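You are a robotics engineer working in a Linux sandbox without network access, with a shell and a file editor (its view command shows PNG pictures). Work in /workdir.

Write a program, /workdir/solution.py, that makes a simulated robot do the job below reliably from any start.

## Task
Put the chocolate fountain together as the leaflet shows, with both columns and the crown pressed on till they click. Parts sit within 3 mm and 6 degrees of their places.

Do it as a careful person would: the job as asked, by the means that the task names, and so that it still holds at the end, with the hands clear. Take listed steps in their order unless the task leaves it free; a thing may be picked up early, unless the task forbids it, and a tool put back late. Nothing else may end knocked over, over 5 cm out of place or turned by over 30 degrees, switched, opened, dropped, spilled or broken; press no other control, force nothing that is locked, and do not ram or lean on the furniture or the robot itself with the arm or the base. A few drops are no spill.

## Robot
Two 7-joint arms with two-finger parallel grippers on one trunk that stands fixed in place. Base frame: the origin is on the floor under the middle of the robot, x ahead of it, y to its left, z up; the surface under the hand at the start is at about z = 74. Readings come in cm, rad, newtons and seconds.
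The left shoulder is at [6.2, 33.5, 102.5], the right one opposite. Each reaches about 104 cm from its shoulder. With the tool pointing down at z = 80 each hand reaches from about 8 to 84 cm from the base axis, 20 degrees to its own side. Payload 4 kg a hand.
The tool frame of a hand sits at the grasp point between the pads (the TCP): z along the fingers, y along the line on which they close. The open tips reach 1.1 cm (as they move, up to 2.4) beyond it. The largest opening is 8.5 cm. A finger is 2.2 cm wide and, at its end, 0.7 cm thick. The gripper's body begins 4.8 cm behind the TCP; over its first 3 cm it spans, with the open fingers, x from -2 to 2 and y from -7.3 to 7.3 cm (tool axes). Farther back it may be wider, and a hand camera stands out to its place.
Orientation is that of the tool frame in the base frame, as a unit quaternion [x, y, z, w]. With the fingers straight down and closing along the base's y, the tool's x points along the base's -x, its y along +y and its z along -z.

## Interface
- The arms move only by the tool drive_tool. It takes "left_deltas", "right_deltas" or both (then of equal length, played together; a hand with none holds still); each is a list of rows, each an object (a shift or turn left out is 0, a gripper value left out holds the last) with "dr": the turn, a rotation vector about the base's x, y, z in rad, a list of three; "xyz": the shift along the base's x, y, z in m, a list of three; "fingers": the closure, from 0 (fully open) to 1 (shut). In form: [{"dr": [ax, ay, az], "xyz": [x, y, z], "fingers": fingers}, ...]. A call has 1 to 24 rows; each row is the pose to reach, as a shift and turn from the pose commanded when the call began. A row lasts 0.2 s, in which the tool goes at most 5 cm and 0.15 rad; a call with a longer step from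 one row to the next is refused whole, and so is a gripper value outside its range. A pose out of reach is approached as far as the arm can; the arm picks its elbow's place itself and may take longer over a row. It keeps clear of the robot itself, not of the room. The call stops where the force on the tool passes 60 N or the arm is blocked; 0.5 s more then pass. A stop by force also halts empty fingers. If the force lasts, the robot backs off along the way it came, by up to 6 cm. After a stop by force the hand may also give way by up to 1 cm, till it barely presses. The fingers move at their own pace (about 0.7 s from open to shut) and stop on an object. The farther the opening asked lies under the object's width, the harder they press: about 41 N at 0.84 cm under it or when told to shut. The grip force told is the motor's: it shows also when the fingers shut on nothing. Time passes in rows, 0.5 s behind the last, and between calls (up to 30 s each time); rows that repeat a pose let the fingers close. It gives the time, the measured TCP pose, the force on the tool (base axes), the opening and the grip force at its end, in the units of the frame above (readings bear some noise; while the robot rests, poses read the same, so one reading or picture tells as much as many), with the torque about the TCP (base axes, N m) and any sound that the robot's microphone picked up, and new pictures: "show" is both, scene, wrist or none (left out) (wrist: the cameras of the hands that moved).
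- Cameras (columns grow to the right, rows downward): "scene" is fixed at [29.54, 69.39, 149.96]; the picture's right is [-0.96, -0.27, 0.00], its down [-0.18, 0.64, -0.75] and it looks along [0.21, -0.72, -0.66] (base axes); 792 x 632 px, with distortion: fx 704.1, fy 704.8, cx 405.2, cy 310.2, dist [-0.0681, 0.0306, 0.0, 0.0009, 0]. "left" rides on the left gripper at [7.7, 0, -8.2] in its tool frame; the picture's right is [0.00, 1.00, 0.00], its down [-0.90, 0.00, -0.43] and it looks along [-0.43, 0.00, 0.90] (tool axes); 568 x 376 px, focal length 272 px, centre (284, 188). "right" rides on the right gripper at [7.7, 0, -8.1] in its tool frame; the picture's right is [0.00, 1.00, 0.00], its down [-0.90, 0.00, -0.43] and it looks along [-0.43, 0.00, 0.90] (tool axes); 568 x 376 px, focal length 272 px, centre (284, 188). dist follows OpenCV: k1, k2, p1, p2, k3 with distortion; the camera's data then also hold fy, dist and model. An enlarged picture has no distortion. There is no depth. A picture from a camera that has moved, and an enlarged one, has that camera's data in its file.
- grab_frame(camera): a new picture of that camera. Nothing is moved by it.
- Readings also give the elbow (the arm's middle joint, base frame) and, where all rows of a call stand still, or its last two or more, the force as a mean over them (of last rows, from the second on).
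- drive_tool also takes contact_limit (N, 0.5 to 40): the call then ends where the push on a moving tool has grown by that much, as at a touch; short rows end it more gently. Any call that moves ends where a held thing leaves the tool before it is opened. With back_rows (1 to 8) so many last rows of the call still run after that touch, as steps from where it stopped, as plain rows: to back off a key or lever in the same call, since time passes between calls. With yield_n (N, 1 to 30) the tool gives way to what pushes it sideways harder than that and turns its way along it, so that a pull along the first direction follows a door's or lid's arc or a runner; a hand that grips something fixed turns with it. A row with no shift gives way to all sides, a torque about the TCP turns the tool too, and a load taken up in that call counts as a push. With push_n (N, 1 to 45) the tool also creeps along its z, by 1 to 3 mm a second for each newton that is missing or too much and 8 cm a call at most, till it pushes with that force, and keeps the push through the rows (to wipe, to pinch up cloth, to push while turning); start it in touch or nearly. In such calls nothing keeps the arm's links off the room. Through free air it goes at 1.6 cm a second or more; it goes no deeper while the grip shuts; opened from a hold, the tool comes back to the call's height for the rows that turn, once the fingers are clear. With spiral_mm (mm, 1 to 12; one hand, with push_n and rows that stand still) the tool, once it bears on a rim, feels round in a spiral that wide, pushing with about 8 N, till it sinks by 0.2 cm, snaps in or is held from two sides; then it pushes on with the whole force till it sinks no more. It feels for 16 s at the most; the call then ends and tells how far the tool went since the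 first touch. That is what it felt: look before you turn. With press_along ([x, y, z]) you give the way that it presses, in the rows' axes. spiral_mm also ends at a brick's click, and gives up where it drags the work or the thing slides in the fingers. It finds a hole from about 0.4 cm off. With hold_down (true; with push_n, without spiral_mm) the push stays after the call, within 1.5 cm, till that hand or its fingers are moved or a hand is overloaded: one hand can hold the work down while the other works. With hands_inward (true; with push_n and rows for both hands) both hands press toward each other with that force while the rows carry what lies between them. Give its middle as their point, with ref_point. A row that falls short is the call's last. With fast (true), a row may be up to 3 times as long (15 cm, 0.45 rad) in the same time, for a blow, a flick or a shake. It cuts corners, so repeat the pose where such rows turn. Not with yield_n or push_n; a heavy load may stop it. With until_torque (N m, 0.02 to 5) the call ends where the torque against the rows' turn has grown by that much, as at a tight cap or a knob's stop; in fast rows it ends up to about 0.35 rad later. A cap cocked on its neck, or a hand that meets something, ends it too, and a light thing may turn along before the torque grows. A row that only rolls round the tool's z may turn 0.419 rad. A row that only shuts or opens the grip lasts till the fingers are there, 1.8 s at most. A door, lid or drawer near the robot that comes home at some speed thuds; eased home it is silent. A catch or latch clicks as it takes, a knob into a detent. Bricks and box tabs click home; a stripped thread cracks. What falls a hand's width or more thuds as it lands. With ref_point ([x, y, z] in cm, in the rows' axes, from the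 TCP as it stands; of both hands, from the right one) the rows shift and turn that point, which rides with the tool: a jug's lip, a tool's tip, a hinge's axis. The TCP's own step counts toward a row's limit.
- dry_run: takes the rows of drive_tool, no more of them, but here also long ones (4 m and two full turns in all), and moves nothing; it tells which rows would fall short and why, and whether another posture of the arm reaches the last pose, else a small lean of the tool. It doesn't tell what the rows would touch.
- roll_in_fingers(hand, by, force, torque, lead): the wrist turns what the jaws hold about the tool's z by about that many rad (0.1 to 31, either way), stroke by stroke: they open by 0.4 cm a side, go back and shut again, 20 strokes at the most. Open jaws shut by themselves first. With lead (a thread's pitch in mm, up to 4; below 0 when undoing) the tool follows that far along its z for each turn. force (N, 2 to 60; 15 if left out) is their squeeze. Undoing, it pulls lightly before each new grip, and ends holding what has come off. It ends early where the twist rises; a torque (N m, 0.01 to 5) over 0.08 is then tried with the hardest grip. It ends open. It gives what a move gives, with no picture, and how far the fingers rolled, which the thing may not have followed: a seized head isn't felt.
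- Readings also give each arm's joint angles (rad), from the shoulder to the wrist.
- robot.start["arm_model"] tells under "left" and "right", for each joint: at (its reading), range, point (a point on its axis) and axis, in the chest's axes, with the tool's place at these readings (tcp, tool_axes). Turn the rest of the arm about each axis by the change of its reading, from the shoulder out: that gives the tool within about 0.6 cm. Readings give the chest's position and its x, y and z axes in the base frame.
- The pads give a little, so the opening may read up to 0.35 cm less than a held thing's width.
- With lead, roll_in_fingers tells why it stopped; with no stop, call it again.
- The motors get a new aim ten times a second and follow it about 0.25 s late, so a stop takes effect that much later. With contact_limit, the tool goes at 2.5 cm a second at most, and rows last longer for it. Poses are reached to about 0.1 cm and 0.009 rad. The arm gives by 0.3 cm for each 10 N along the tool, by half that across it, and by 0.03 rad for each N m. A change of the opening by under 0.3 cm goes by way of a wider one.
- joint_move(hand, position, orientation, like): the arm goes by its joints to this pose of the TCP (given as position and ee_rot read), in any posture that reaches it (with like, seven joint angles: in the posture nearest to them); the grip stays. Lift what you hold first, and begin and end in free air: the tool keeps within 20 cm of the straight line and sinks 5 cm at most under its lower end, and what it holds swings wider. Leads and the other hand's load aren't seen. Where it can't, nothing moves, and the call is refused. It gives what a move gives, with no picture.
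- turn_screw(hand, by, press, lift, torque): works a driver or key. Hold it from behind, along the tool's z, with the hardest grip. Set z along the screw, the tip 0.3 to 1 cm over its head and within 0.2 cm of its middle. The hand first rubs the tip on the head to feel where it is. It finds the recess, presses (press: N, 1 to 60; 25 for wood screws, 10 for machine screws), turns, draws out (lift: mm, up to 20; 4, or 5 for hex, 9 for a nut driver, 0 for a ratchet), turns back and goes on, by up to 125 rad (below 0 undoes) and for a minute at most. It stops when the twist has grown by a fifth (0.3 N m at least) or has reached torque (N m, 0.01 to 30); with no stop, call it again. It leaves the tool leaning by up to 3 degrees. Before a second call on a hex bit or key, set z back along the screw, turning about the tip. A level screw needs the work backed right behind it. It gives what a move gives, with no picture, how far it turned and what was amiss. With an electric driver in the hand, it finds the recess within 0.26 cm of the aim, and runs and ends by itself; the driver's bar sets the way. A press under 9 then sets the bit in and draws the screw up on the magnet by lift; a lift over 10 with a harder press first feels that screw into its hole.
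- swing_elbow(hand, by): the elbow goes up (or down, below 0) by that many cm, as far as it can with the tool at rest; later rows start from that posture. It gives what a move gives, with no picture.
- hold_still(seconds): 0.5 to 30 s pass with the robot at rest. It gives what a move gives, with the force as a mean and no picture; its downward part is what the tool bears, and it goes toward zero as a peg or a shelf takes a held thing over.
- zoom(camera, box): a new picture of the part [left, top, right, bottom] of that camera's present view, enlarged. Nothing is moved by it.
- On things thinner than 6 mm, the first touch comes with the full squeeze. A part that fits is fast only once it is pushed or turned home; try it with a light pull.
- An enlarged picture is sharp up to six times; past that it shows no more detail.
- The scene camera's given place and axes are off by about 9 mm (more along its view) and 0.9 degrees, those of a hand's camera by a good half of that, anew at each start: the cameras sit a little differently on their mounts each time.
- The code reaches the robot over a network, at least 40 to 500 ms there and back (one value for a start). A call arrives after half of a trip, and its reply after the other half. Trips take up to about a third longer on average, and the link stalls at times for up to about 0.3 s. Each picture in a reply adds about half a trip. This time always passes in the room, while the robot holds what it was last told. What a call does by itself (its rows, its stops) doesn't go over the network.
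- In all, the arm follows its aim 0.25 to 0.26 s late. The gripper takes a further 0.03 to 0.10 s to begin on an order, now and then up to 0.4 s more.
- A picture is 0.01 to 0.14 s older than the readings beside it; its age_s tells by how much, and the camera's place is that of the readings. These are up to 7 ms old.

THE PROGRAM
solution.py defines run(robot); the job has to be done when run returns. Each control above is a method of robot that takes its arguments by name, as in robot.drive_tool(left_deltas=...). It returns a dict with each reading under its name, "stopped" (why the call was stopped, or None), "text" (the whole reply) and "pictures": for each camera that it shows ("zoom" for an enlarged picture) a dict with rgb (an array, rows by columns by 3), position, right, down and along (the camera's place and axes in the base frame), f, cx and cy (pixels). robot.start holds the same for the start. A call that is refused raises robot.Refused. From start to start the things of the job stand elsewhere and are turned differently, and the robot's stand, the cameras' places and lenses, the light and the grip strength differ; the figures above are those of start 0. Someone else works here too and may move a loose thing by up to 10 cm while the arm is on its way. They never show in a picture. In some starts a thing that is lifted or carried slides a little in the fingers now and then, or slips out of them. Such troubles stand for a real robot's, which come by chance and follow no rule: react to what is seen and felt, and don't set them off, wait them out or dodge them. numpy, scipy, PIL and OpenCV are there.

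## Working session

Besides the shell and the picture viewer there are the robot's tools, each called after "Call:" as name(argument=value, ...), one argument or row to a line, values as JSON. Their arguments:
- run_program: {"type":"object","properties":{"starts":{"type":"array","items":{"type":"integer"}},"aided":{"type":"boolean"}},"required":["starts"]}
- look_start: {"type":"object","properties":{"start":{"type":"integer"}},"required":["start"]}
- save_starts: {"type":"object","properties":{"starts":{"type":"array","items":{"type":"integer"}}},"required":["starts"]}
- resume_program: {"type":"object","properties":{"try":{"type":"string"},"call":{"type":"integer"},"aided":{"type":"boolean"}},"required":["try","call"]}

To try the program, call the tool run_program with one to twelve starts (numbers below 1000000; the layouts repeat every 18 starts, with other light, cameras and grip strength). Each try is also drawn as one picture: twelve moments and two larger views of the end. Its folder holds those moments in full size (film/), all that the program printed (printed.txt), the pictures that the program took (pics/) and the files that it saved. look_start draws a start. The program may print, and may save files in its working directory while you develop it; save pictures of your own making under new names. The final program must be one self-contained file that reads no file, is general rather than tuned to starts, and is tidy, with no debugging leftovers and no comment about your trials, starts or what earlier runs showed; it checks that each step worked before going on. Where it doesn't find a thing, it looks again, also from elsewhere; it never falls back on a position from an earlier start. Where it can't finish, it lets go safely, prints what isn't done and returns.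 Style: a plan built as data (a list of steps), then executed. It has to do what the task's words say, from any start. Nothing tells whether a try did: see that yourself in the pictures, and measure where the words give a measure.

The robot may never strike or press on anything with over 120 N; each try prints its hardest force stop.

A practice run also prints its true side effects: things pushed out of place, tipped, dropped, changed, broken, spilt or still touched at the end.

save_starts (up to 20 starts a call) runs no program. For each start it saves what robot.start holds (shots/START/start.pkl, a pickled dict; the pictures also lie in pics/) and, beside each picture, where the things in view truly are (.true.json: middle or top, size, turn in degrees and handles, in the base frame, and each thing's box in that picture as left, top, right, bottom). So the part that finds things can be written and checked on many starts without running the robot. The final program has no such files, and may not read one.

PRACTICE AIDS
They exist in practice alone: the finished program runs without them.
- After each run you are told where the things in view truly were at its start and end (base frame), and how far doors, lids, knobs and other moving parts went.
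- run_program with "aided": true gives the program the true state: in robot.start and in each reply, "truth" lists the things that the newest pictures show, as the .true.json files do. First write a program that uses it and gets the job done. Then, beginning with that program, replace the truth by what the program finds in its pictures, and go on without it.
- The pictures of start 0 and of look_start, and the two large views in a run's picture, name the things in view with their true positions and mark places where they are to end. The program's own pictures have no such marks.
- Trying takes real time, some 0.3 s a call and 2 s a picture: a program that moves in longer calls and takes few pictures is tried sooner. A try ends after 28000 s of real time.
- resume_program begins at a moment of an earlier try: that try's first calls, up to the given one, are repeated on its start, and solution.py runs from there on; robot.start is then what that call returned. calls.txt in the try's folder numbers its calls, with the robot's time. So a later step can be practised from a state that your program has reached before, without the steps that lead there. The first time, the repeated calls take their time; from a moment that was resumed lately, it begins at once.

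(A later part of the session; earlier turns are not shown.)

```bash
cd /workdir && wc -l src/*.py && cat build.sh && cat src/60_job.py
```

```text
  138 src/00_head.py
  158 src/10_shapes.py
  114 src/20_vision.py
  177 src/25_fit.py
  113 src/27_hunt.py
  220 src/30_arms.py
   88 src/40_plan.py
  323 src/50_bench.py
  383 src/60_job.py
 1714 total
#!/bin/sh
# build.sh dev|final
cd /workdir
cat src/*.py > solution.py
[ "$1" = dev ] && cat dev/hook.py $2 >> solution.py
python3 -c "import solution"

# ---------------------------------------------------------------- one step

HANDOVER_COST = 5.0
QUARTERS = np.arange(4) * np.pi / 2


class Fitting:
    """One attempt at a step of the plan."""

    def __init__(self, table, step):
        self.table, self.arms, self.step, self.shape = table, table.arms, step, SHAPES[step.part]
        self.hand = self.hold = None
        self.openings = {}    # with which each hand came to the part
        self.held = None      # the part's pose in the tool's frame
        self.origin = None    # where the part was picked up

    def run(self):
        try:
            self.approach()
            self.take_hold()
            if self.hold is not self.step.hold or not self.table.on_post(self.origin):
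                self.lift()
                if self.hold is not self.step.hold:
                    self.hand_over()
                self.carry()
            self.thread()
        except Trouble:
            if self.hand in self.arms.loads:
                self.set_down()
            raise
        finally:
            self.let_go()
        self.check()

    def pose(self):
        return self.arms.tool(self.hand) @ self.held

    def bring(self, pose):
        self.table.travel(self.hand, pose @ inverse(self.held), transform(self.held, self.shape.surface))

    def withdraw(self, hand, distance):
        self.arms.set_opening(hand, self.openings[hand])
        self.arms.move(hand, backed(self.arms.tool(hand), distance), pace=1.5)

    # ---- picking up

    def best_placing(self, hand, grip):
        step, table = self.step, self.table
        return table.best_spin(hand, table.home(step.part), grip, step.hold.opening, (step.part, "base"),
                               QUARTERS if step.keyed else ALL_ROUND)

    def grips(self, holds):
        """Yields the cost, hand, hold and tool pose of the ways to pick the part up."""
        step, table = self.step, self.table
        pose = table.places[step.part]
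        for hand, hold in product(HANDS, holds):
            choices = ALL_ROUND[:, None] if step.keyed and hold is step.hold else [ALL_ROUND]
            for (rank, lean), spins in product(enumerate(hold.leans), choices):
                cost, tool = table.best_spin(hand, pose, hold.grip(lean), hold.opening, [step.part], spins)
                grip = inverse(pose) @ tool
                if np.isfinite(cost) and hold is step.hold:
                    cost += self.best_placing(hand, grip)[0]
                elif np.isfinite(cost):
                    cost += HANDOVER_COST if len(next(self.free_grips(OTHER[hand], grip, hold.opening), ())) else np.inf
                yield cost + rank / len(hold.leans) + 3 * (1 - hold.depth), hand, hold, tool

    def best_grip(self):
        direct = cheapest(self.grips([self.step.hold]))
        return direct if direct[0] < HANDOVER_COST else cheapest([direct, *self.grips(self.step.rescues)])

    def approach(self):
        """Brings the open fingers round the part, making sure on the way that nothing has been moved."""
        arms, table, step = self.arms, self.table, self.step
        if step.post == "spindle" and norm((table.places[step.part] - table.places["base"])[:2, 3]) > 9:
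            table.measure_spindle()
        if step.keyed and not table.examine(step.part, table.places[step.part]):
            raise Trouble("it isn't where it was")
        cost, hand, self.hold, tool = self.best_grip()
        note("cost", float(cost), hand, self.hold.height, "lean", np.pi - tilt_of(inverse(table.places[step.part]) @ tool))
        if np.isinf(cost):
            table.lose(step.part, table.places[step.part])
            raise Trouble("no hand can grip it where it is")
        self.held = inverse(tool) @ table.places[step.part]
        table.park(OTHER[hand])
        table.travel(hand, raised(backed(tool, 7), table.safe_height()))
        table.review(arms.look(hand))
        self.hand, self.openings[hand] = hand, self.hold.opening
        arms.set_opening(hand, self.hold.opening)
        arms.reach(hand, backed(tool, 7))
        table.review(arms.look(hand), step.part)
        self.close_in(hand, table.places[step.part], inverse(self.held))

    def close_in(self, hand, pose, grip):
        self.arms.reach(hand, backed(pose @ grip, 0.3))
        self.arms.settle(hand, pose @ grip)
        views, covers = [self.arms.look(hand)], self.table.things(self.step.part)
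        sighting = fit(views, self.shape, snap(views, self.shape, pose, 0.25, covers, False), SHIFT_SLACK, covers)
        note("between", sighting, (sighting.pose - pose)[:3, 3])
        if sighting.in_view > 60 and sighting.share < 0.25:
            self.arms.move(hand, backed(pose @ grip, 7), pace=1.5)
            raise Trouble("it isn't between the fingers")

    def take_hold(self):
        self.origin = self.table.places.pop(self.step.part)
        self.arms.grip(self.hand, self.hold.width)
        self.held = inverse(self.arms.tool(self.hand)) @ self.origin

    def lift(self):
        self.arms.shift(self.hand, 2.5 * UP, pace=0.4)
        self.look_in_hand()

    def look_at_mouth(self, view):
        step, pose = self.step, view.tool @ self.held
        ends = [on_axis(pose, step.mouth), on_axis(pose, min(self.shape.height, step.hold.height + 0.6))]
        return self.arms.look_closely(view, ends, step.hold.width / 2 + 0.8)

    def look_in_hand(self, least=0.0):
        """Measures the part in the fingers, of which at least this share has to show; gives the view."""
        view = self.arms.look(self.hand)
        pose, pads = view.tool @ self.held, view.tool @ self.hold.pads
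        close = self.look_at_mouth(view) if self.step.keyed and self.hold is self.step.hold else view
        sighting = find_in_fingers(close, self.shape, pose, pads, self.table.things())
        note("in hand", sighting, "moved", (inverse(pads) @ sighting.pose @ inverse(pose) @ pads)[:3, 3], np.degrees(turn_between(pose, sighting.pose) @ pads[:3, :3]))
        if sighting.share < least:
            raise Trouble("it isn't to be seen in the fingers")
        if sighting.share > 0.45:
            self.held = inverse(view.tool) @ sighting.pose
        return view

    # ---- passing a fallen part to the other hand

    def free_grips(self, taker, taken, opening):
        """Yields the step's own grips that are left for one hand while the other has taken one."""
        hold, giver = self.step.hold, balls_at([taken], hand_balls(opening))
        for lean, spin in product(hold.leans[:2], ALL_ROUND[::4]):
            grip = pose_of(turn=spin * UP) @ hold.grip(lean)
            balls = balls_at([backed(grip, distance) for distance in (0, 2, 5, 10)], hand_balls(hold.opening))
            gap = (cdist(balls[:, :3], giver[:, :3]) - balls[:, 3:] - giver[:, 3]).min()
            if gap > 0.3 and np.isfinite(self.best_placing(taker, grip)[0]):
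                yield grip

    def meetings(self, taker):
        """Yields the cost, the part's pose and the taker's grip for places over the table where the hands can meet."""
        arms, table, giver = self.arms, self.table, self.hand
        dice, posts = np.random.default_rng(0), table.posts()
        grips = list(self.free_grips(taker, inverse(self.held), self.hold.opening))
        for _ in range(1000 if grips and len(table.bare) else 0):
            yaw, lean, roll, height = dice.uniform((0, 0.2, -np.pi, 10), (2, 1.5, np.pi, 40))
            tool = spun(leaning(-SIDE[giver] * yaw, lean, dice.choice(table.bare) + height * UP), roll)
            pose = tool @ self.held
            for grip in grips if arms.strain(giver, tool) < 1.5 else ():
                tools = {giver: tool, taker: pose @ grip}
                spread = (wrist_of(tools["left"]) - wrist_of(tools["right"]))[1]
                if spread < 24 or tools[taker][2, 2] > 0.2 or arms.strain(taker, tools[taker]) > 1.5:
                    continue
                ways = [(hand, backed(tools[hand], distance)) for hand in HANDS for distance in (0, 12)]
                balls = np.vstack([balls_at([way for _, way in ways], hand_balls(FULL_OPENING)),
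                                   (*self.shape.middle(pose), self.shape.height / 2)])
                if rise_over(balls, posts, 4.5) < -3:
                    yield sum(arms.strain(*way) for way in ways) + height / 20 - spread / 30, pose, grip

    def hand_over(self):
        arms, table, hold, giver, taker = self.arms, self.table, self.step.hold, self.hand, OTHER[self.hand]
        cost, pose, grip = cheapest([(np.inf, None, None), *self.meetings(taker)])
        note("meeting", float(cost), pose)
        if np.isinf(cost):
            raise Trouble("the other hand can't take it")
        self.bring(pose)
        self.look_in_hand()
        self.openings[taker] = hold.opening
        try:
            arms.set_opening(taker, hold.opening)
            table.travel(taker, backed(self.pose() @ grip, 12))
            self.close_in(taker, self.pose(), grip)
            arms.grip(taker, hold.width)
            self.hand, self.hold, self.held = taker, hold, inverse(arms.tool(taker)) @ self.pose()
        finally:
            self.withdraw(OTHER[self.hand], 12)
            table.park(OTHER[self.hand])
        self.look_in_hand()

    # ---- putting on

    def look_at_post(self, view):
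        """Measures the fountain's axis on the post itself; tells whether that showed well enough."""
        table, post = self.table, self.step.post
        shape, home = SHAPES[post], table.home(post)
        covers = [(self.shape, view.tool @ self.held)]
        covers += [(SHAPES[name], table.home(name)) for name in table.joined if name not in ("base", post)]
        sighting = fit([view], shape, snap([view], shape, home, 0.15, covers), LEVEL_SLACK, covers)
        note("post", sighting)
        seen = sighting.share > 0.4 and sighting.matched > 20
        if seen:
            table.put("base", nudged(table.places["base"], [*(sighting.pose - home)[:2, 3], 0]))
        return seen

    def carry(self):
        """Brings the part to just over the fountain's top, stopping short first for a look past it."""
        table, step = self.table, self.step
        cost, tool = self.best_placing(self.hand, inverse(self.held))
        if np.isinf(cost):
            raise Trouble("the hand can't bring it to the base as it holds it")
        top = Fountain(table.joined).height
        short = self.shape.radius + 1.5 if "basin" in table.joined else 0.0
        self.bring(nudged(raised(tool @ self.held, table.level + top + 2.5), ring(-short, 0.0, yaw_of(tool))))
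        if short:
            view = self.look_in_hand()
            if not table.confirm(view, "base", [(self.shape, self.pose())]):
                table.lost["base"] = table.places["base"]
                raise Trouble("the base isn't where it was")
            self.look_at_post(self.arms.look_closely(view, [on_axis(table.places["base"], POST_TOPS[step.post])], 2.5))
            self.arms.move(self.hand, self.aim(self.mouth_height()), pace=2.0)
        self.lower(top + 0.8)

    def mouth_height(self):
        return on_axis(self.pose(), self.step.mouth)[2] - self.table.level

    def aim(self, height, offset=(0, 0, 0)):
        """The tool's pose that has the part's mouth on the fountain's axis, at a height over the table."""
        goal = on_axis(self.table.places["base"], height) + offset
        return nudged(self.arms.tool(self.hand), goal - on_axis(self.pose(), self.step.mouth))

    def lower(self, height, offset=(0, 0, 0)):
        """Takes the part's mouth down the axis to a height; tells whether nothing was in the way."""
        return self.arms.move(self.hand, self.aim(height, offset), pace=0.5, contact_limit=4)

    def askew(self, pose):
        """By how much a keyed part is turned against the spindle's square."""
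        return self.step.keyed * wrapped(yaw_of(pose) - yaw_of(self.table.places["base"]), np.pi / 2)

    def line_up(self, twist):
        """Sets the part upright and square, but for a twist, and measures it and the post."""
        for last in (False, False, True):
            view = self.look_in_hand(least=0.45)
            pose = view.tool @ self.held
            righting, spin = turn_onto(pose[:3, 2], UP), twist - self.askew(pose)
            if last or (norm(righting) < 0.012 and abs(spin) < 0.025):
                break
            mouth = on_axis(pose, self.step.mouth)
            self.arms.move(self.hand, nudged(view.tool, turn=righting + spin * UP, about=mouth), contact_limit=6)
        if not self.look_at_post(self.look_at_mouth(view)) and "basin" not in self.table.joined:
            raise Trouble("the spindle doesn't show through the basin's hole")

    def thread(self):
        """Slides the part down its post to the seat, or to the catch; where it snags, it tries again beside."""
        arms, step = self.arms, self.step
        entry, end = POST_TOPS[step.post] + 0.3, step.seat + step.mouth + step.catch
        low_enough = end + (0.5 if step.keyed else 0.2)
        tries = [(np.zeros(3), twist) for twist in ((0, 0.26, -0.26, 0.52, -0.52, 0.76) if step.keyed else (0, 0))]
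        for offset, twist in tries + [(offset, 0) for offset in ring(0.17, 0.0, np.arange(6) * np.pi / 3)]:
            self.line_up(twist)
            free = True
            if self.mouth_height() > entry:
                arms.settle(self.hand, self.aim(self.mouth_height(), offset))
                free = self.lower(entry, offset)
            if free:
                arms.settle(self.hand, self.aim(self.mouth_height(), offset), 0.05)
                arms.shift(self.hand, min(end - self.mouth_height(), 0) * UP, pace=0.25, contact_limit=5)
            if self.mouth_height() > low_enough:
                self.look_in_hand()
            note("above end", float(self.mouth_height() - end), free)
            if self.mouth_height() <= low_enough:
                return
            arms.shift(self.hand, (1.0 + max(entry - self.mouth_height(), 0)) * UP, pace=0.4)
        raise Trouble("it doesn't slide down to its seat")

    def let_go(self):
        """Frees the hand; a part that it has touched counts as lost till it is seen again."""
        if self.origin is not None:
            self.table.lose(self.step.part, self.pose())
        if self.hand:
            self.withdraw(self.hand, 7)

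    def check(self):
        """Makes sure that the part has stayed on its seat."""
        table, name = self.table, self.step.part
        home, view = table.home(name), self.arms.look(self.hand)
        home = spun(home, yaw_of(table.lost[name]) - yaw_of(home))
        sighting = fit([view], self.shape, home, (0.2, 0.2, 0.1, 0.03, 0.03, 0), table.things())
        note("after", sighting, (sighting.pose - home)[:3, 3])
        if sighting.share < 0.3 or norm((sighting.pose - home)[:3, 3]) > 0.7 or tilt_of(sighting.pose) > 0.1:
            raise Trouble("it doesn't sit on its seat")
        table.put(name, home)
        if self.step.keyed and not (table.examine(name, home) and abs(self.askew(table.places[name])) < 0.07):
            raise Trouble("it doesn't sit square on the spindle")
        table.join(name)
        table.confirm(view, "base")

    def set_down(self):
        """Puts the part back as it was found, or else upright on a bare spot nearby."""
        arms, table = self.arms, self.table
        posts, grip = table.posts(), inverse(self.held)
        spots = table.bare[(cdist(table.bare[:, :2], posts[:, :2]) - posts[:, 3]).min(1) > self.shape.radius + 4]
        poses = [self.origin] * (not table.on_peg(self.origin))
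        poses += [pose_of(spot, yaw_of(self.pose()) * UP) for spot in spots[np.argsort(norm(spots - self.pose()[:3, 3]))]]
        pose = next((pose for pose in poses if np.isfinite(table.cost(self.hand, pose @ grip, self.hold.opening, table.things()))), self.origin)
        self.bring(nudged(pose, 2 * UP))
        arms.settle(self.hand, nudged(pose @ grip, 2 * UP))
        arms.shift(self.hand, -2.2 * UP, pace=0.25, contact_limit=4)


# ---------------------------------------------------------------- the job

PATIENCE = 4


def push_home(table, step, firmness):
    """Pushes on a part till something is heard; tells whether it bore the whole force in silence."""
    arms, push = table.arms, step.push
    cost, tool, hand = cheapest((*table.best_spin(hand, table.home(step.part), push.tool, push.opening, ["base"]), hand)
                                for hand in HANDS)
    if np.isinf(cost):
        raise Trouble(f"no hand can push on the {step.part}")
    direction = ring(np.sin(push.slant), -np.cos(push.slant), yaw_of(tool))
    far, near = nudged(tool, -6 * direction), nudged(tool, -0.7 * direction)
    table.park(OTHER[hand])
    table.travel(hand, raised(far, table.safe_height()))
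    arms.set_opening(hand, 1.6 * push.opening)
    try:
        arms.reach(hand, far)
        arms.reach(hand, near)
        arms.settle(hand, near)
        arms.set_opening(hand, push.opening)
        return arms.press(hand, direction, 1.4 + 0.3 * firmness, firmness * push.force)
    finally:
        arms.shift(hand, -direction, pace=0.5)
        arms.set_opening(hand, 1.6 * push.opening)
        arms.shift(hand, -6 * direction, pace=1.5)


def click_joints(table):
    """Pushes on the newest joint, then on all from the top down, till each has clicked and none has popped since.

    Two clicks at once sound as one, so joints that all bear the firmest push in silence are home too.
    """
    arms = table.arms
    steps = list({step.push.joint: step for step in PLAN if step.push and step.part in table.joined}.values())[::-1]
    if arms.clicks >= len(steps):
        return
    for chosen, firmness in [(steps[:1], 1)] + [(steps, firmness) for firmness in (1, 1, 1.5, 2)]:
        firm = all([push_home(table, step, firmness) for step in chosen])
        note("clicks", arms.clicks, len(steps), firm)
        if arms.clicks >= len(steps) or (firm and firmness == 2):
            arms.clicks = len(steps)
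            break
    table.audit([table.look_at(table.home(steps[0].part)[:3, 3], 30, 0.4, -0.4)])
    if arms.clicks < len(steps):
        raise Trouble("a joint doesn't click")


def execute(table, plan):
    """Works through the plan, taking a step again after trouble unless the same trouble keeps coming back."""
    troubles, done = Counter(), set()
    while pending := [step for step in plan if step.part not in done]:
        step = pending[0]
        try:
            if not table.places:
                table.survey()
            elif table.lost:
                table.search()
            elif step.part not in table.joined:
                Fitting(table, step).run()
            else:
                click_joints(table)
                done.add(step.part)
        except Trouble as trouble:
            report = f"{step.part}: {trouble}"
            print(report)
            troubles[report] += 1
            if troubles[report] == PATIENCE:
                return [step.part for step in pending]
        done &= table.joined.keys()
    return []


def run(robot):
    table = Table(Arms(robot))
    left_over = execute(table, PLAN)
    for hand in sorted(HANDS, key=lambda hand: table.arms.tool(hand)[2, 3]):
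        with suppress(Trouble):
            table.park(hand)
    print(f"Not done: {', '.join(left_over)}." if left_over else "The fountain is together.")
```

```bash
cd /workdir && cat src/50_bench.py && grep -n "confirm\|isn't" runs/035_start65/log.txt | head -40
```

```text
# ---------------------------------------------------------------- the table

SEEN = 0.5
ALL_ROUND = np.arange(0, 2 * np.pi, 0.1)
WIDE_VIEWS = ((0.5, 0.2), (-0.1, -0.15), (-0.3, 0.6), (-1.1, 0.25))
CLOSE_VIEWS = ((-1.1, 0.45), (-0.3, 0.0), (0.3, 0.55))


class Fountain:
    """The parts joined so far as one shape; only those without play on their posts show their edges."""

    FIRM = ("base", "basin", "lower column", "upper column")

    def __init__(self, names):
        self.names = list(names)
        self.height = max(SEATS[name] + SHAPES[name].height for name in names)

    def hides(self, points, eye):
        return np.any([SHAPES[name].hides(points - SEATS[name] * UP, eye - SEATS[name] * UP)
                       for name in self.names], 0)

    def edges(self, eye, spacing):
        curves = [(points + SEATS[name] * UP, tangents) for name in self.names if name in self.FIRM
                  for points, tangents in SHAPES[name].curves(eye - SEATS[name] * UP, spacing)]
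        points, tangents = map(np.concatenate, zip(*curves))
        seen = ~self.hides(points, eye)
        return points[seen], tangents[seen]


class Table:
    """Knows what stands where, and takes the hands about over it."""

    def __init__(self, arms):
        self.arms = arms
        self.level = 74.0
        self.places = {}                  # poses of the base and the loose things
        self.joined = {"base": 0.0}       # what is on the base, and by how much it is turned against it
        self.lost = {}                    # where the things that have to be looked for were last
        self.bare = np.zeros((0, 3))      # points of the table's top that are far from its edges and from clutter
        self.clutter = np.zeros((0, 4))   # posts that stand in for whatever else is on the table

    def shape(self, name):
        return Fountain(self.joined) if name == "base" else SHAPES[name]

    def home(self, name):
        return spun(nudged(self.places["base"], SEATS[name] * UP), self.joined.get(name, 0.0))

    def poses(self):
        return {**self.places, **{name: self.home(name) for name in self.joined if "base" in self.places}}

    def things(self, *but):
        """(shape, pose) of the known things but some; the base stands for all that is on it."""
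        return [(SHAPES[name], pose) for name, pose in self.poses().items()
                if name not in but and not (name in self.joined and "base" in but)]

    def posts(self):
        """Upright cylinders (x, y, top, radius) round the table itself, the clutter and the known things."""
        tops = [(*shape.middle(pose)[:2], transform(pose, shape.surface)[:, 2].max(),
                 shape.radius + shape.height / 2 * np.sin(tilt_of(pose))) for shape, pose in self.things()]
        return np.vstack([(0, 0, self.level, np.inf), self.clutter, *tops])

    def put(self, name, pose):
        """Notes where a thing is; an auger on its peg goes with the stand."""
        if name == "stand" and "auger" in self.places and self.on_peg(self.places["auger"]):
            self.places["auger"] = nudged(self.places["auger"], (pose - self.places["stand"])[:3, 3])
        self.places[name] = pose
        self.lost.pop(name, None)

    def lose(self, name, last):
        self.places.pop(name, None)
        if name != "base":
            self.joined.pop(name, None)
        self.lost[name] = last

    def join(self, name):
        self.joined[name] = yaw_of(self.places.pop(name)) - yaw_of(self.places["base"])

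    def standing(self, name):
        """Whether a thing stands upright on the table, where its rims give it away."""
        return name in RIMS and tilt_of(self.places[name]) < 0.05 and self.places[name][2, 3] < self.level + 0.5

    def on_peg(self, pose):
        return "stand" in self.places and norm(pose[:3, 3] - on_axis(self.places["stand"], STAND_HEIGHT)) < 0.6

    def on_post(self, pose):
        """Whether a part at this pose is threaded on the fountain."""
        x, y, height = (pose - self.places["base"])[:3, 3]
        return np.hypot(x, y) < 1.3 and height < Fountain(self.joined).height and tilt_of(pose) < 0.5

    # ---- choosing poses

    def safe_height(self):
        return self.level + max(Fountain(self.joined).height, 17.0) + 6.0

    def crowding(self, balls, things):
        """0 for balls in free air, more the nearer they come to things, infinite if they touch one or the table."""
        gap = min([2.5] + [(shape.distance(transform(inverse(pose), balls[:, :3])) - balls[:, 3]).min()
                           for shape, pose in things])
        headroom = (balls[:, 2] - balls[:, 3]).min() - self.level
        if min(gap, headroom) < 0.15:
            return np.inf
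        return (2.5 - gap) ** 2 / 2 + max(0.5 - headroom, 0) * 3 + max(rise_over(balls, self.clutter, 0.5), 0)

    def cost(self, hand, tool, opening, things):
        """How awkward it is to bring a hand to a pose; infinite if it can't be done."""
        poses = [tool, backed(tool, 3.5), backed(tool, 7), raised(backed(tool, 7), self.safe_height())]
        across = max(-SIDE[hand] * tool[1, 3], 0)
        if across > 36 or np.isinf(self.arms.strain(hand, tool)):
            return np.inf
        return (max(self.arms.strain(hand, pose) for pose in poses) + (across / 20) ** 2
                + self.crowding(balls_at(poses[:3], hand_balls(opening)), things)
                + 0.5 - 0.5 * np.cos(yaw_of(tool) - 0.7 * self.arms.bearing(hand, tool[:3, 3])))

    def best_spin(self, hand, pose, grip, opening, but, spins=ALL_ROUND):
        """The cost and tool pose of the best way round a part's axis, for a tool pose given in its frame."""
        things, tools = self.things(*but), [spun(pose, spin) @ grip for spin in spins]
        return cheapest((self.cost(hand, tool, opening, things), tool) for tool in tools)

    # ---- getting about

    def travel(self, hand, target, load=()):
        """Takes a hand up, across and down to a pose; load is the points, in tool axes, of what it holds."""
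        arms, tool = self.arms, self.arms.tool(hand)
        if norm((target - tool)[:2, 3]) > 1.5 or norm(turn_between(tool, target)) > 0.1:
            balls = np.vstack([hand_balls(round(arms.opening(hand), 1)), *[(*point, 0) for point in load]])
            pace, floor = (2.0, 0) if len(load) else (3.5, self.safe_height())
            way, posts = arms.way(hand, target, pace), self.posts()
            needs = np.array([pose[2, 3] + rise_over(balls_at([pose], balls), posts, 4.5) + 2.5 for pose in way])
            needs[[0, -1]] = np.maximum(needs, way[:, 2, 3].clip(floor))[[0, -1]]
            way[:, 2, 3] = np.minimum(np.maximum.accumulate(needs), np.maximum.accumulate(needs[::-1])[::-1])
            self.cross(hand, way, pace)
        if norm((target - arms.tool(hand))[:3, 3]) > 0.5:
            arms.reach(hand, target)

    def cross(self, hand, way, pace):
        """Follows a way through free air; if the arm's posture doesn't let it, it goes by the joints, high up."""
        arms = self.arms
        if norm((way[0] - arms.tool(hand))[:3, 3]) > 0.5 and not arms.move(hand, way[0], pace=2.0):
            raise Trouble("the hand can't rise")
        arms.follow(hand, way[1:], pace)
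        arms.raise_elbow(hand)
        if not arms.arrived(hand, way[-1]):
            arms.move(hand, raised(arms.tool(hand), self.level + 37), pace=pace)
            ends = [raised(way[-1], self.level + height) for height in (37, 33, 29)]
            arms.swing(hand, next((end for end in ends if np.isfinite(arms.strain(hand, end))), way[-1]))

    def park(self, hand):
        rest = leaning(0.5 * SIDE[hand], 0.6, (50, 60 * SIDE[hand], self.level + 42))
        if norm((rest - self.arms.tool(hand))[:3, 3]) > 3:
            self.travel(hand, rest)

    # ---- looking

    def look_at(self, target, distance, slant, yaw, hand=None):
        """A view of the target from slant off the vertical, or as near to that as the arm can get."""
        arms, hand = self.arms, hand or ("left" if target[1] >= 0 else "right")
        for ease in np.linspace(0, 1, 11):
            heading = (1 - ease) * yaw * SIDE[hand] + ease * arms.bearing(hand, target)
            tip = slant + ease ** 2 * (0.15 - slant)
            lens = target + (distance + 8 * ease) * ring(-np.sin(tip), np.cos(tip), heading)
            tool = leaning(heading, tip + 0.35, lens) @ pose_of(-LENS)
            crowding = self.crowding(balls_at([tool], hand_balls(FULL_OPENING)), self.things())
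            if arms.strain(hand, tool) + crowding < 0.9:
                break
        self.park(OTHER[hand])
        self.travel(hand, tool)
        if arms.opening(hand) < FULL_OPENING - 0.5:
            arms.set_opening(hand, FULL_OPENING)
        return arms.look(hand)

    def views_round(self, target, distance, angles, hand=None):
        return (self.look_at(target, distance, slant, yaw, hand) for yaw, slant in angles)

    def survey(self):
        """Finds the parts and, from seeing them from several sides, how the cameras sit on the hands."""
        arms, views = self.arms, []
        for hand in HANDS:
            arms.move(hand, raised(arms.tool(hand), self.level + 34))
            arms.swing(hand, leaning(0.0, 0.6, (58, 32 * SIDE[hand], self.level + 38)))
            views.append(arms.look(hand))
        for hand in HANDS:
            self.travel(hand, leaning(0.0, 0.35, (42, 17 * SIDE[hand], self.level + 40)))
            views.append(arms.look(hand))
        spots = [group[0][1].pose[:2, 3] for group in identify(views, RIMS, self.level, 1.0).values()]
        if not spots:
            raise Trouble("no part of the fountain is to be seen")
        middle = np.array([*np.median(spots, 0), self.level])
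        for hand in HANDS:
            views += self.views_round(middle + (0, 14 * SIDE[hand], 0), 40, WIDE_VIEWS, hand)
        places, self.level = calibrate(views, identify(views, RIMS, self.level, 1.0), arms.mounts, self.level)
        self.places = {name: pose for name, pose in places.items()
                       if sum(judge([view], SHAPES[name], pose).share > SEEN for view in views) >= 2}
        if "stand" in self.places:
            self.put("auger", nudged(self.places["stand"], STAND_HEIGHT * UP))
        self.lost = {name: pose_of(middle) for name in (*RIMS, "auger") if name not in self.places}
        self.map_clutter(views)

    def map_clutter(self, views):
        """Finds the bare table by its colour; what hides it is taken to be tall, and taller towards its middle."""
        x, y = np.mgrid[10:112, -70:72]
        cells, votes = np.dstack([x, y, np.full(x.shape, self.level)]), np.zeros(x.shape)
        room = np.min([norm(cells - pose[:3, 3]) - shape.radius for shape, pose in self.things()], 0, initial=99)
        for view in views:
            pixels = view.project(cells)
            seen, hues = sample(view.clear_area(), pixels) > 0.99, unit(sample(cv2.blur(view.image, (5, 5)), pixels))
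            near = seen & (room > 1) & (room < 5)
            if near.sum() > 300:
                votes += seen & (norm(hues - np.median(hues[near], 0)) < 0.035)
        bare = cv2.medianBlur(np.uint8((votes >= 2) | (room < 2)), 5)
        self.bare = cells[cv2.distanceTransform(bare, cv2.DIST_L2, 3) > 9]
        depth = cv2.distanceTransform(1 - bare, cv2.DIST_L2, 3)
        hidden = (np.cumsum(bare, 0) > 4) & (depth > 0) & (depth < 12) & (x % 2 == 0) & (y % 2 == 0)
        self.clutter = np.dstack([x, y, self.level + np.minimum(8 + 2 * depth, 27), np.ones(x.shape)])[hidden]

    def confirm(self, view, name, covers=(), tolerance=0.0):
        """Tells whether a thing is still about where it was last seen, and follows it if that is over tolerance off."""
        shape, known, covers = self.shape(name), self.places[name], [*covers, *self.things(name)]
        if self.standing(name):
            sighting, least = fit([view], shape, snap([view], shape, known, 0.6, covers), LEVEL_SLACK, covers), 0.45
        else:
            sighting, least = fit([view], shape, snap([view], shape, known, 0.3, covers, False), SHIFT_SLACK, covers), 0.3
        note("confirm", name, sighting)
        shift = (sighting.pose - known)[:3, 3] * (1, 1, 0)
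        if sighting.share > least and norm(shift) > tolerance and self.standing(name):
            self.put(name, nudged(known, shift))
        return sighting.share > least

    def discover(self, view, name, last, reach=13):
        """Looks all over a view for an upright thing, up to reach from its last pose; tells whether it is there."""
        telltale = "basin" if name == "base" and "basin" in self.joined else name
        level = self.level + (SEATS[telltale] if name == "base" else 0)
        for sighting in sorted(spot(view, telltale, level, 0.02), key=lambda sighting: -sighting.evidence):
            place = sighting.pose[:2, 3]
            note("discover", name, sighting)
            if (sighting.share > SEEN + 0.05 and norm(place - last[:2, 3]) < reach
                    and all(norm(place - pose[:2, 3]) > 3 for _, pose in self.things(name, "auger"))):
                self.put(name, pose_of([*place, self.level], yaw_of(last) * UP))
                return True
        return False

    def review(self, view, wanted=None):
        """Makes sure that the things which should show in a view, and the wanted one, have stayed where they were."""
        changed = []
        for name, pose in list(self.places.items()):
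            standing, outline = self.standing(name), Outline(view, self.shape(name), pose, self.things(name))
            if name == wanted or (standing and len(outline.points) > 0.6 * outline.whole):
                found = (self.confirm(view, name, tolerance=0.35 * (name != wanted))
                         or (standing and self.discover(view, name, pose)))
                if name == wanted and not found:
                    self.lose(name, pose)
                if name in self.lost or norm((self.places[name] - pose)[:2, 3]) > 0.7:
                    changed.append(name)
        if changed:
            raise Trouble(f"the {changed[0]} isn't where it was")

    def examine(self, name, guess):
        """Measures a part's whole pose in enlarged pictures from several sides; tells whether it is there."""
        shape, covers = SHAPES[name], self.things(name)
        views, closes = zip(*[(view, self.arms.look_closely(view, transform(guess, shape.surface), 1.5))
                              for view in self.views_round(shape.middle(guess), 32, CLOSE_VIEWS)])
        pose, share = measure(views, closes, shape, guess, covers)
        note("examine <", pose, float(share))
        if share > SEEN + 0.05:
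            gap = transform(pose, shape.surface)[:, 2].min() - self.level
            self.put(name, nudged(pose, -gap * (gap < 0.35) * UP))
        else:
            self.lose(name, self.lost.get(name, guess))
        return name in self.places

    def audit(self, views):
        """Gives up the things that should show in these views and don't: a falling part may have struck them."""
        for name, pose in self.poses().items():
            if (name in self.places and name in RIMS) or name == list(self.joined)[-1]:
                sighting = fit(views, self.shape(name), pose, LEVEL_SLACK, self.things(name))
                note("audit", name, sighting)
                if sighting.in_view > 100 and sighting.share < 0.25:
                    self.lose(name, pose)

    def guesses(self, views, name, centre):
        """The likeliest poses of a part that may have come to rest any way."""
        shape, known = SHAPES[name], self.things()
        poses = hunt([EdgeMap(view, known) for view in views], shape, centre, self.level, known)
        poses += [self.lost[name]] + [nudged(self.places[under], height * UP) for under, height in
                                      (("base", SEATS[name]), ("stand", STAND_HEIGHT)) if under in self.places]
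        if name in RIMS:
            poses += [sighting.pose for view in views for sighting in spot(view, name, self.level, 0.02, 2)]
        sightings = [fit(views, shape, pose, FREE_SLACK, known) for pose in poses
                     if all(norm(shape.middle(pose) - other.middle(place)) > 2.5 for other, place in self.things("base"))]
        sightings.sort(key=lambda sighting: -sighting.share * sighting.matched ** 0.25)
        note("guesses", sightings)
        return [sighting.pose for sighting in sightings[:2] if sighting.share > 0.33]

    def search(self):
        """Looks for the first of the lost things round its last place, then all over the table."""
        name = next(name for name in SHAPES if name in self.lost)
        for centre in np.array([self.lost[name][:2, 3], (55, 0), (55, 30), (55, -30)]):
            views = list(self.views_round(np.array([*centre, self.level]), 42, WIDE_VIEWS))
            self.audit(views)
            if name in ("base", "stand"):
                finds = (self.discover(view, name, self.lost[name], np.inf) for view in views)
            else:
                finds = (self.examine(name, guess) for guess in self.guesses(views, name, centre))
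            if any(finds):
                return
        if name != "stand":
            raise Trouble(f"the {name} is nowhere to be seen")
        del self.lost[name]

    def measure_spindle(self):
        """Finds the base's axis, and how its square drive is turned."""
        shape, view = SHAPES["spindle"], self.look_at(on_axis(self.places["base"], 9.5), 21, 0.2, -0.4)
        self.review(view, "base")
        base = self.places["base"]
        close = self.arms.look_closely(view, [on_axis(base, 9.0)], 2.0)
        covers = [(SHAPES[name], self.home(name)) for name in self.joined if name != "base"]
        guesses = [snap([close], shape, spun(base, yaw), 0.25, covers) for yaw in np.arange(9) * np.pi / 18]
        best = best_of(fit([close], shape, guess, (0.1, 0.1, 0.02, 0, 0, 0.2), covers) for guess in guesses)
        note("spindle", best)
        if best.share < 0.3:
            raise Trouble("the spindle isn't to be seen")
        self.put("base", pose_of([*best.pose[:2, 3], self.level], yaw_of(best.pose) * UP))

57:      confirm base <[65.4  14.4  73.99]y0.0t0.0 152/171=0.85>
58:      confirm large tier <[ 61.66 -10.08  74.  ]y0.0t0.0 223/243=0.89>
59:      confirm small tier <[48.96 -6.05 74.  ]y0.0t0.0 202/228=0.86>
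60:      confirm stand <[63.81 29.22 74.  ]y0.0t0.0 64/68=0.84>
67:    confirm basin <[68.9  48.27 74.02]y0.0t0.0 476/479=0.98>
68:    confirm stand <[63.84 29.27 74.  ]y0.0t0.0 81/83=0.89>
72:    confirm basin <[68.89 48.29 74.03]y0.0t0.0 450/460=0.96>
73:    confirm stand <[63.83 29.32 74.  ]y0.0t0.0 106/114=0.87>
110:    confirm base <[65.41 14.36 74.01]y4.9t0.0 472/496=0.94>
119:      confirm base <[65.41 14.36 74.02]y4.9t0.0 520/550=0.93>
120:      confirm large tier <[ 61.68 -10.08  74.  ]y0.0t0.0 222/242=0.89>
121:      confirm small tier <[48.99 -6.05 74.  ]y0.0t0.0 206/229=0.87>
142:    confirm base <[65.45 14.39 74.05]y4.7t0.0 443/503=0.87>
143:    confirm stand <[63.84 29.24 74.  ]y0.0t0.0 64/65=0.88>
144:    confirm lower column <[46.82 14.15 73.99]y0.0t0.0 126/158=0.76>
145:    confirm upper column <[43.62 33.02 74.  ]y0.0t0.0 139/149=0.89>
149:    confirm base <[65.43 14.38 74.04]y4.7t0.0 462/515=0.88>
150:    confirm stand <[63.82 29.24 73.99]y0.0t0.0 65/66=0.88>
151:    confirm lower column <[46.82 14.14 73.99]y0.0t0.0 150/189=0.76>
152:    confirm upper column <[43.62 33.01 74.  ]y0.0t0.0 112/118=0.89>
153:    confirm auger <[63.83 29.2  75.33]y-104.4t0.2 83/131=0.60>
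223:      confirm base <[65.39 14.37 74.04]y4.7t0.0 518/549=0.93>
224:      confirm large tier <[ 61.65 -10.09  74.  ]y0.0t0.0 220/242=0.88>
225:      confirm small tier <[48.95 -6.06 74.  ]y0.0t0.0 205/229=0.86>
249:    confirm base <[65.42 14.44 74.01]y4.6t0.0 324/376=0.84>
250:    confirm stand <[63.91 29.28 74.  ]y0.0t0.0 68/76=0.81>
251:    confirm lower column <[46.81 14.19 74.  ]y0.0t0.0 75/97=0.71>
255:    confirm stand <[63.88 29.3  74.  ]y0.0t0.0 83/94=0.81>
256:    confirm auger <[72.23 34.37 74.71]y-86.4t76.9 190/245=0.75>
299:    confirm base <[65.43 14.35 74.02]y4.6t0.0 417/443=0.92>
342:    confirm base <[65.41 14.33 74.02]y4.6t0.0 388/405=0.94>
348:    confirm base <[65.36 14.35 74.02]y4.6t0.0 431/504=0.84>
349:    confirm large tier <[ 61.67 -10.1   74.  ]y0.0t0.0 168/182=0.88>
350:    confirm stand <[63.85 29.21 74.  ]y0.0t0.0 69/71=0.87>
351:    confirm lower column <[46.75 14.13 74.  ]y0.0t0.0 118/139=0.80>
352:    confirm upper column <[43.58 33.03 74.  ]y0.0t0.0 113/128=0.83>
356:    confirm lower column <[46.76 14.19 73.99]y0.0t0.0 195/223=0.84>
357:    confirm upper column <[43.58 33.05 74.  ]y0.0t0.0 193/225=0.83>
429:    confirm base <[65.34 14.42 74.01]y4.6t0.0 404/488=0.81>
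430:    confirm large tier <[ 61.65 -10.07  74.  ]y0.0t0.0 76/100=0.70>
```

```bash
cd /workdir && sed -n 425,560p runs/035_start65/log.txt | cut -c1-220 | grep -v "^ *drive\|confirm [slu]" | head -90; ls runs/035_start65/ runs/035_start65/pics | head -20
```

```text
    cost 2.001 left 8.150 lean 1.200
    #261 drive l [8.52 2.84 0.23]  -> [ 49.13  28.26 103.68]y65.4t172.1 F [0.1 0.2 0.9] w 8.510 g 0 q [-0.05  0.29 -0.08  1.56 -0.12  1.26 -1.14]
    #262 drive l [3.2  1.55 0.  ]  -> [ 52.23  29.86 103.74]y99.1t159.1 F [ 0.   0.7 -0.3] w 8.510 g 0 q [-0.11  0.54  0.03  1.22 -0.29  1.62 -1.54]
    #263 grab v88
    confirm base <[65.34 14.42 74.01]y4.6t0.0 404/488=0.81>
    confirm middle tier <[ 51.64 -24.64  74.  ]y0.0t0.0 62/104=0.55>
    confirm crown <[ 67.   -29.18  74.  ]y0.0t0.0 30/66=0.41>
    #264 drive l []  -> [ 52.23  29.84 103.76]y99.0t159.1 F [ 0.6 -0.5  0.5] w 5.300 g 0
    #265 drive l [  0.1    0.02 -15.66] {contact_limit:6} -> [52.37 29.83 88.04]y99.0t159.1 F [-1.   0.5 -0.8] w 5.300 g 0
    #266 drive l [ 0.02  0.   -3.91] {contact_limit:6} -> [52.36 29.77 84.08]y99.0t159.1 F [ 0.3 -0.4 -0.3] w 5.300 g 0
    #267 grab v89
    > close_in left [51.43 19.24 75.74]y3.3t85.4 [ 0.51 -1.12  8.63]y114.6t111.2
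      #268 drive l [-1.24 -1.94 -6.16] {contact_limit:6} -> [51.   27.75 78.12]y99.0t159.1 F [-0.4 -1.4 -0.3] w 5.300 g 0
      #269 drive l [ 0.05 -0.   -0.38] {contact_limit:10} -> [51.21 27.84 77.67]y99.0t159.2 F [0.2 0.  0.4] w 5.300 g 0
      #270 drive l [-0.11 -0.08 -0.02] {contact_limit:10} -> [51.05 27.8  77.62]y99.0t159.1 F [ 0.1 -0.1 -0.6] w 5.300 g 0
      #271 grab v90
      between <[51.35 19.27 75.7 ]y3.3t85.4 323/378=0.84> [-0.09  0.02 -0.04]
  > take_hold
    #272 drive l []  -> [51.06 27.81 77.65]y99.0t159.1 F [0.3 0.1 0.6] w 3.460 g 26
  > lift
    #273 drive l [0.  0.  2.5]  -> [51.17 27.8  80.14]y99.0t159.2 F [-0.4  0.7 -0.9] w 3.460 g 26 q [-0.07  0.79  0.02  1.61 -0.36  1.   -1.37]
    #274 grab v91
    in hand <[51.45 19.27 78.2 ]y3.5t86.0 258/283=0.89> moved [ 0.1  -0.07  0.12] [ 0.05 -0.64  0.14]
  > carry
    #275 drive l [-0.    0.    9.83]  -> [51.19 27.76 89.89]y99.0t159.1 F [-0.3 -1.3 -0.3] w 3.460 g 25 q [-0.07  0.64  0.02  1.52 -0.32  1.23 -1.46]
    #276 drive l [ 4.93 -3.13  8.67]  -> [56.09 24.6  98.42]y55.4t144.9 F [ 0.5  0.1 -0.6] w 3.460 g 25 q [ 0.57  0.7   0.18  1.23  0.43  1.5  -1.57]
    #277 drive l [  6.21 -14.29  10.07]  -> [ 62.26  10.51 108.73]y51.9t110.5 F [-0.1  0.1 -0.4] w 3.400 g 26 q [ 1.03  0.81  0.33  1.18  0.97  1.46 -1.94]
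    #278 grab v92
    in hand <[ 63.02  11.48 100.09]y-63.3t0.3 239/272=0.85> moved [-0.08  0.02 -0.18] [-0.01  0.13 -0.02]
    confirm base <[65.41 14.33 74.  ]y4.6t0.0 0/0=0.00>
  ! carry Trouble("the base isn't where it was")
  > set_down
    #279 drive l [ -6.56  14.38 -11.82]  -> [55.61 24.89 96.92]y56.2t145.9 F [-0.2 -0.2 -0.9] w 3.400 g 26 q [ 0.56  0.7   0.17  1.26  0.42  1.47 -1.58]
    #280 drive l [-4.6   2.88 -7.02]  -> [51.14 27.83 89.95]y99.2t159.4 F [-0.2  0.4  0.1] w 3.400 g 26 q [-0.07  0.63  0.02  1.52 -0.31  1.22 -1.47]
    #281 drive l [ -0.04  -0.06 -10.36] {contact_limit:6} -> [51.12 27.73 79.56]y99.1t159.5 F [-0.4 -0.4 -0.5] w 3.400 g 26
    #282 drive l [ 0.   0.  -2.2] {contact_limit:4} -> [51.06 27.72 77.59]y99.1t159.5 F [-0.7 -0.9 -0.1] w 3.400 g 26 | stopped in row 9 (left hand): TOUCH
  > let_go
    #283 drive l []  -> [51.06 27.72 77.59]y99.1t159.5 F [ 0.5 -0.7 -0.2] w 5.330 g 0
    #284 drive l [1.32 2.07 6.56]  -> [52.23 29.67 84.09]y99.1t159.5 F [-0.2  0.5  0.3] w 5.330 g 0 q [-0.09  0.74  0.04  1.53 -0.33  1.12 -1.39]
! run Trouble("the base isn't where it was")
> search
  #285 drive l [ 0.    0.   19.41]  -> [ 52.28  29.5  103.45]y99.2t159.6 F [-0.3 -0.6 -0.4] w 5.330 g 0 q [-0.07  0.54  0.07  1.23 -0.3   1.61 -1.54]
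  #286 drive l [  3.45 -14.54   0.05]  -> [ 55.68  15.14 103.46]y40.6t158.9 F [-0.5  0.4 -0.8] w 5.330 g 0 q [ 0.53  0.46 -0.03  1.36  0.39  1.26 -1.38]
  #287 drive l [ 0.33 -5.73  0.69]  -> [ 56.03   9.29 104.49]y28.6t148.5 F [0.2 0.1 0.2] w 5.330 g 0
  #288 drive l []  -> [ 56.03   9.29 104.44]y28.7t148.6 F [0.  0.3 0.2] w 8.520 g 0
  #289 grab v93
  #290 drive l [9.72 5.   1.57]  -> [ 65.88  14.51 105.89]y-5.7t168.3 F [-0.1  0.2 -0.1] w 8.520 g 0 q [ 0.18  0.66 -0.32  0.93  0.26  1.39 -0.34]
  #291 grab v94
  #292 drive l [-19.06   5.71  -0.72]  -> [ 46.83  20.26 105.07]y-18.0t134.8 F [-0.2  0.3  1.1] w 8.520 g 0 q [-0.04 -0.13 -0.29  2.28 -0.32  0.21  0.33]
  #293 grab v95
  #294 drive l [13.07  4.89 -1.45]  -> [ 59.84  24.97 103.72]y-62.9t145.8 F [ 1.  -0.3  0.1] w 8.520 g 0 q [-0.41  0.46 -0.38  1.51 -0.46  1.02  1.39]
  #295 grab v96
  audit base <[65.41 14.36 74.01]y4.6t0.0 1735/1899=0.91>
  audit large tier <[ 61.67 -10.08  73.99]y0.0t0.0 557/599=0.92>
  audit small tier <[48.96 -6.07 73.99]y0.0t0.0 544/596=0.90>
  audit stand <[63.88 29.23 73.99]y0.0t0.0 214/247=0.84>
  audit middle tier <[ 51.65 -24.63  73.99]y0.0t0.0 339/413=0.81>
  audit crown <[ 67.12 -29.2   74.  ]y0.0t0.0 120/174=0.66>
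  audit upper column <[43.58 33.03 73.99]y0.0t0.0 379/426=0.87>
  audit auger <[65.41 14.41 82.88]y-86.2t0.0 420/621=0.67>
  discover base <[65.4  14.36 81.02]y0.0t0.0 417/472=0.87>
TRUE base ((65.600,14.400,79.100),0,95.000) FOUND [65.4  14.36 79.15] [65.4  14.36 74.  ]y4.6t0.0
> search
  #296 drive l [-15.48  -7.77   0.  ]  -> [ 44.36  17.26 103.61]y-8.3t173.9 F [-0.4  0.3  0. ] w 8.520 g 0 q [ 0.34  0.23 -0.14  1.64  0.13  1.22 -0.37]
  #297 drive l [-2.3  -3.11  0.47]  -> [ 42.06  14.24 104.07]y29.1t148.6 F [-0.1  0.6 -0.5] w 8.520 g 0 q [ 0.77  0.15 -0.13  1.87  0.63  1.11 -1.68]
  #298 grab v97
  #299 drive l [9.7  4.92 1.94]  -> [ 51.77  19.07 105.91]y-6.2t168.3 F [0.  0.3 0.8] w 8.520 g 0 q [ 0.23  0.27 -0.13  1.52  0.09  1.16 -0.27]
  #300 grab v98
  #301 drive l [-15.55   4.89   2.99]  -> [ 36.15  23.79 109.  ]y-16.9t142.3 F [ 0.8 -0.6 -0.3] w 8.520 g 0 q [ 0.19 -0.44 -0.04  2.24 -0.1   0.69  0.13]
  #302 grab v99
  #303 drive l [ 8.8   5.51 -5.38]  -> [ 45.1   29.4  103.68]y-60.0t147.9 F [-0.6  0.2 -0.4] w 8.520 g 0 q [ 0.22  0.13  0.63  1.94 -0.7   1.16  1.77]
  #304 drive l [0.95 0.71 0.  ]  -> [ 45.98  30.23 103.65]y-63.1t145.6 F [-0.1 -0.8  0.3] w 8.520 g 0
  #305 grab v100
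  audit base <[65.37 14.37 74.02]y4.6t0.0 1545/1771=0.87>
  audit large tier <[ 61.68 -10.09  74.  ]y0.0t0.0 494/540=0.90>
  audit small tier <[48.96 -6.07 73.99]y0.0t0.0 495/560=0.87>
  audit stand <[63.86 29.23 73.99]y0.0t0.0 271/285=0.92>
  audit middle tier <[ 51.66 -24.64  74.  ]y0.0t0.0 216/257=0.82>
  audit crown <[ 67.11 -29.21  74.  ]y0.0t0.0 66/95=0.64>
  audit upper column <[43.58 33.04 73.99]y0.0t0.0 429/480=0.88>
  audit auger <[65.39 14.43 82.88]y-86.2t0.0 370/570=0.64>
  guesses (<[51.35 19.21 75.64]y3.6t84.4 259/506=0.50>,<[51.35 19.21 75.65]y3.1t84.5 249/489=0.50>,<[51.35 19.21 75.66]y3.7t84.6 247/486=0.50>,<[51.35 19.21 75.65]y3.7t84.5 246/486=0.50>)
  > examine lower column [51.35 19.21 75.64]y3.6t84.4
    #306 drive l [-1.07  5.67 -0.15]  -> [ 44.82  35.81 103.55]y-63.3t134.2 F [ 0.  -0.4  0.5] w 8.520 g 0 q [-0.1   0.3   0.72  1.94 -0.94  1.45  2.29]
    #307 drive l [ 0.09  0.09 -9.83] {contact_limit:6} -> [44.89 35.94 93.69]y-63.2t134.3 F [ 0.2 -0.9  0. ] w 8.520 g 0
    #308 grab v101
    #309 zoom v102
    #310 drive l [-0.   -0.    9.81]  -> [ 44.83  35.9  103.37]y-63.4t134.4 F [ 0.2 -0.9 -0.7] w 8.520 g 0 q [-0.09  0.3   0.73  1.94 -0.94  1.45  2.3 ]
    #311 drive l [ 0.26 -8.05  0.13]  -> [ 45.23  27.88 103.57]y-24.4t164.2 F [-0.1  0.6 -0.4] w 8.520 g 0 q [ 0.61  0.06  0.63  1.89 -0.22  0.99  0.56]
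    #312 drive l [ 1.67 -2.61  0.  ]  -> [ 46.91  25.31 103.62]y-17.3t159.7 F [ 0.1  0.  -0.7] w 8.520 g 0
runs/035_start65/:
calls.txt
film
film.png
log.txt
pics
printed.txt
solution.py
v1.pkl
v1.png
v10.pkl
v10.png
v100.pkl
v100.png
v101.pkl
v101.png
v102.pkl
v102.png
v103.pkl
v103.png
```

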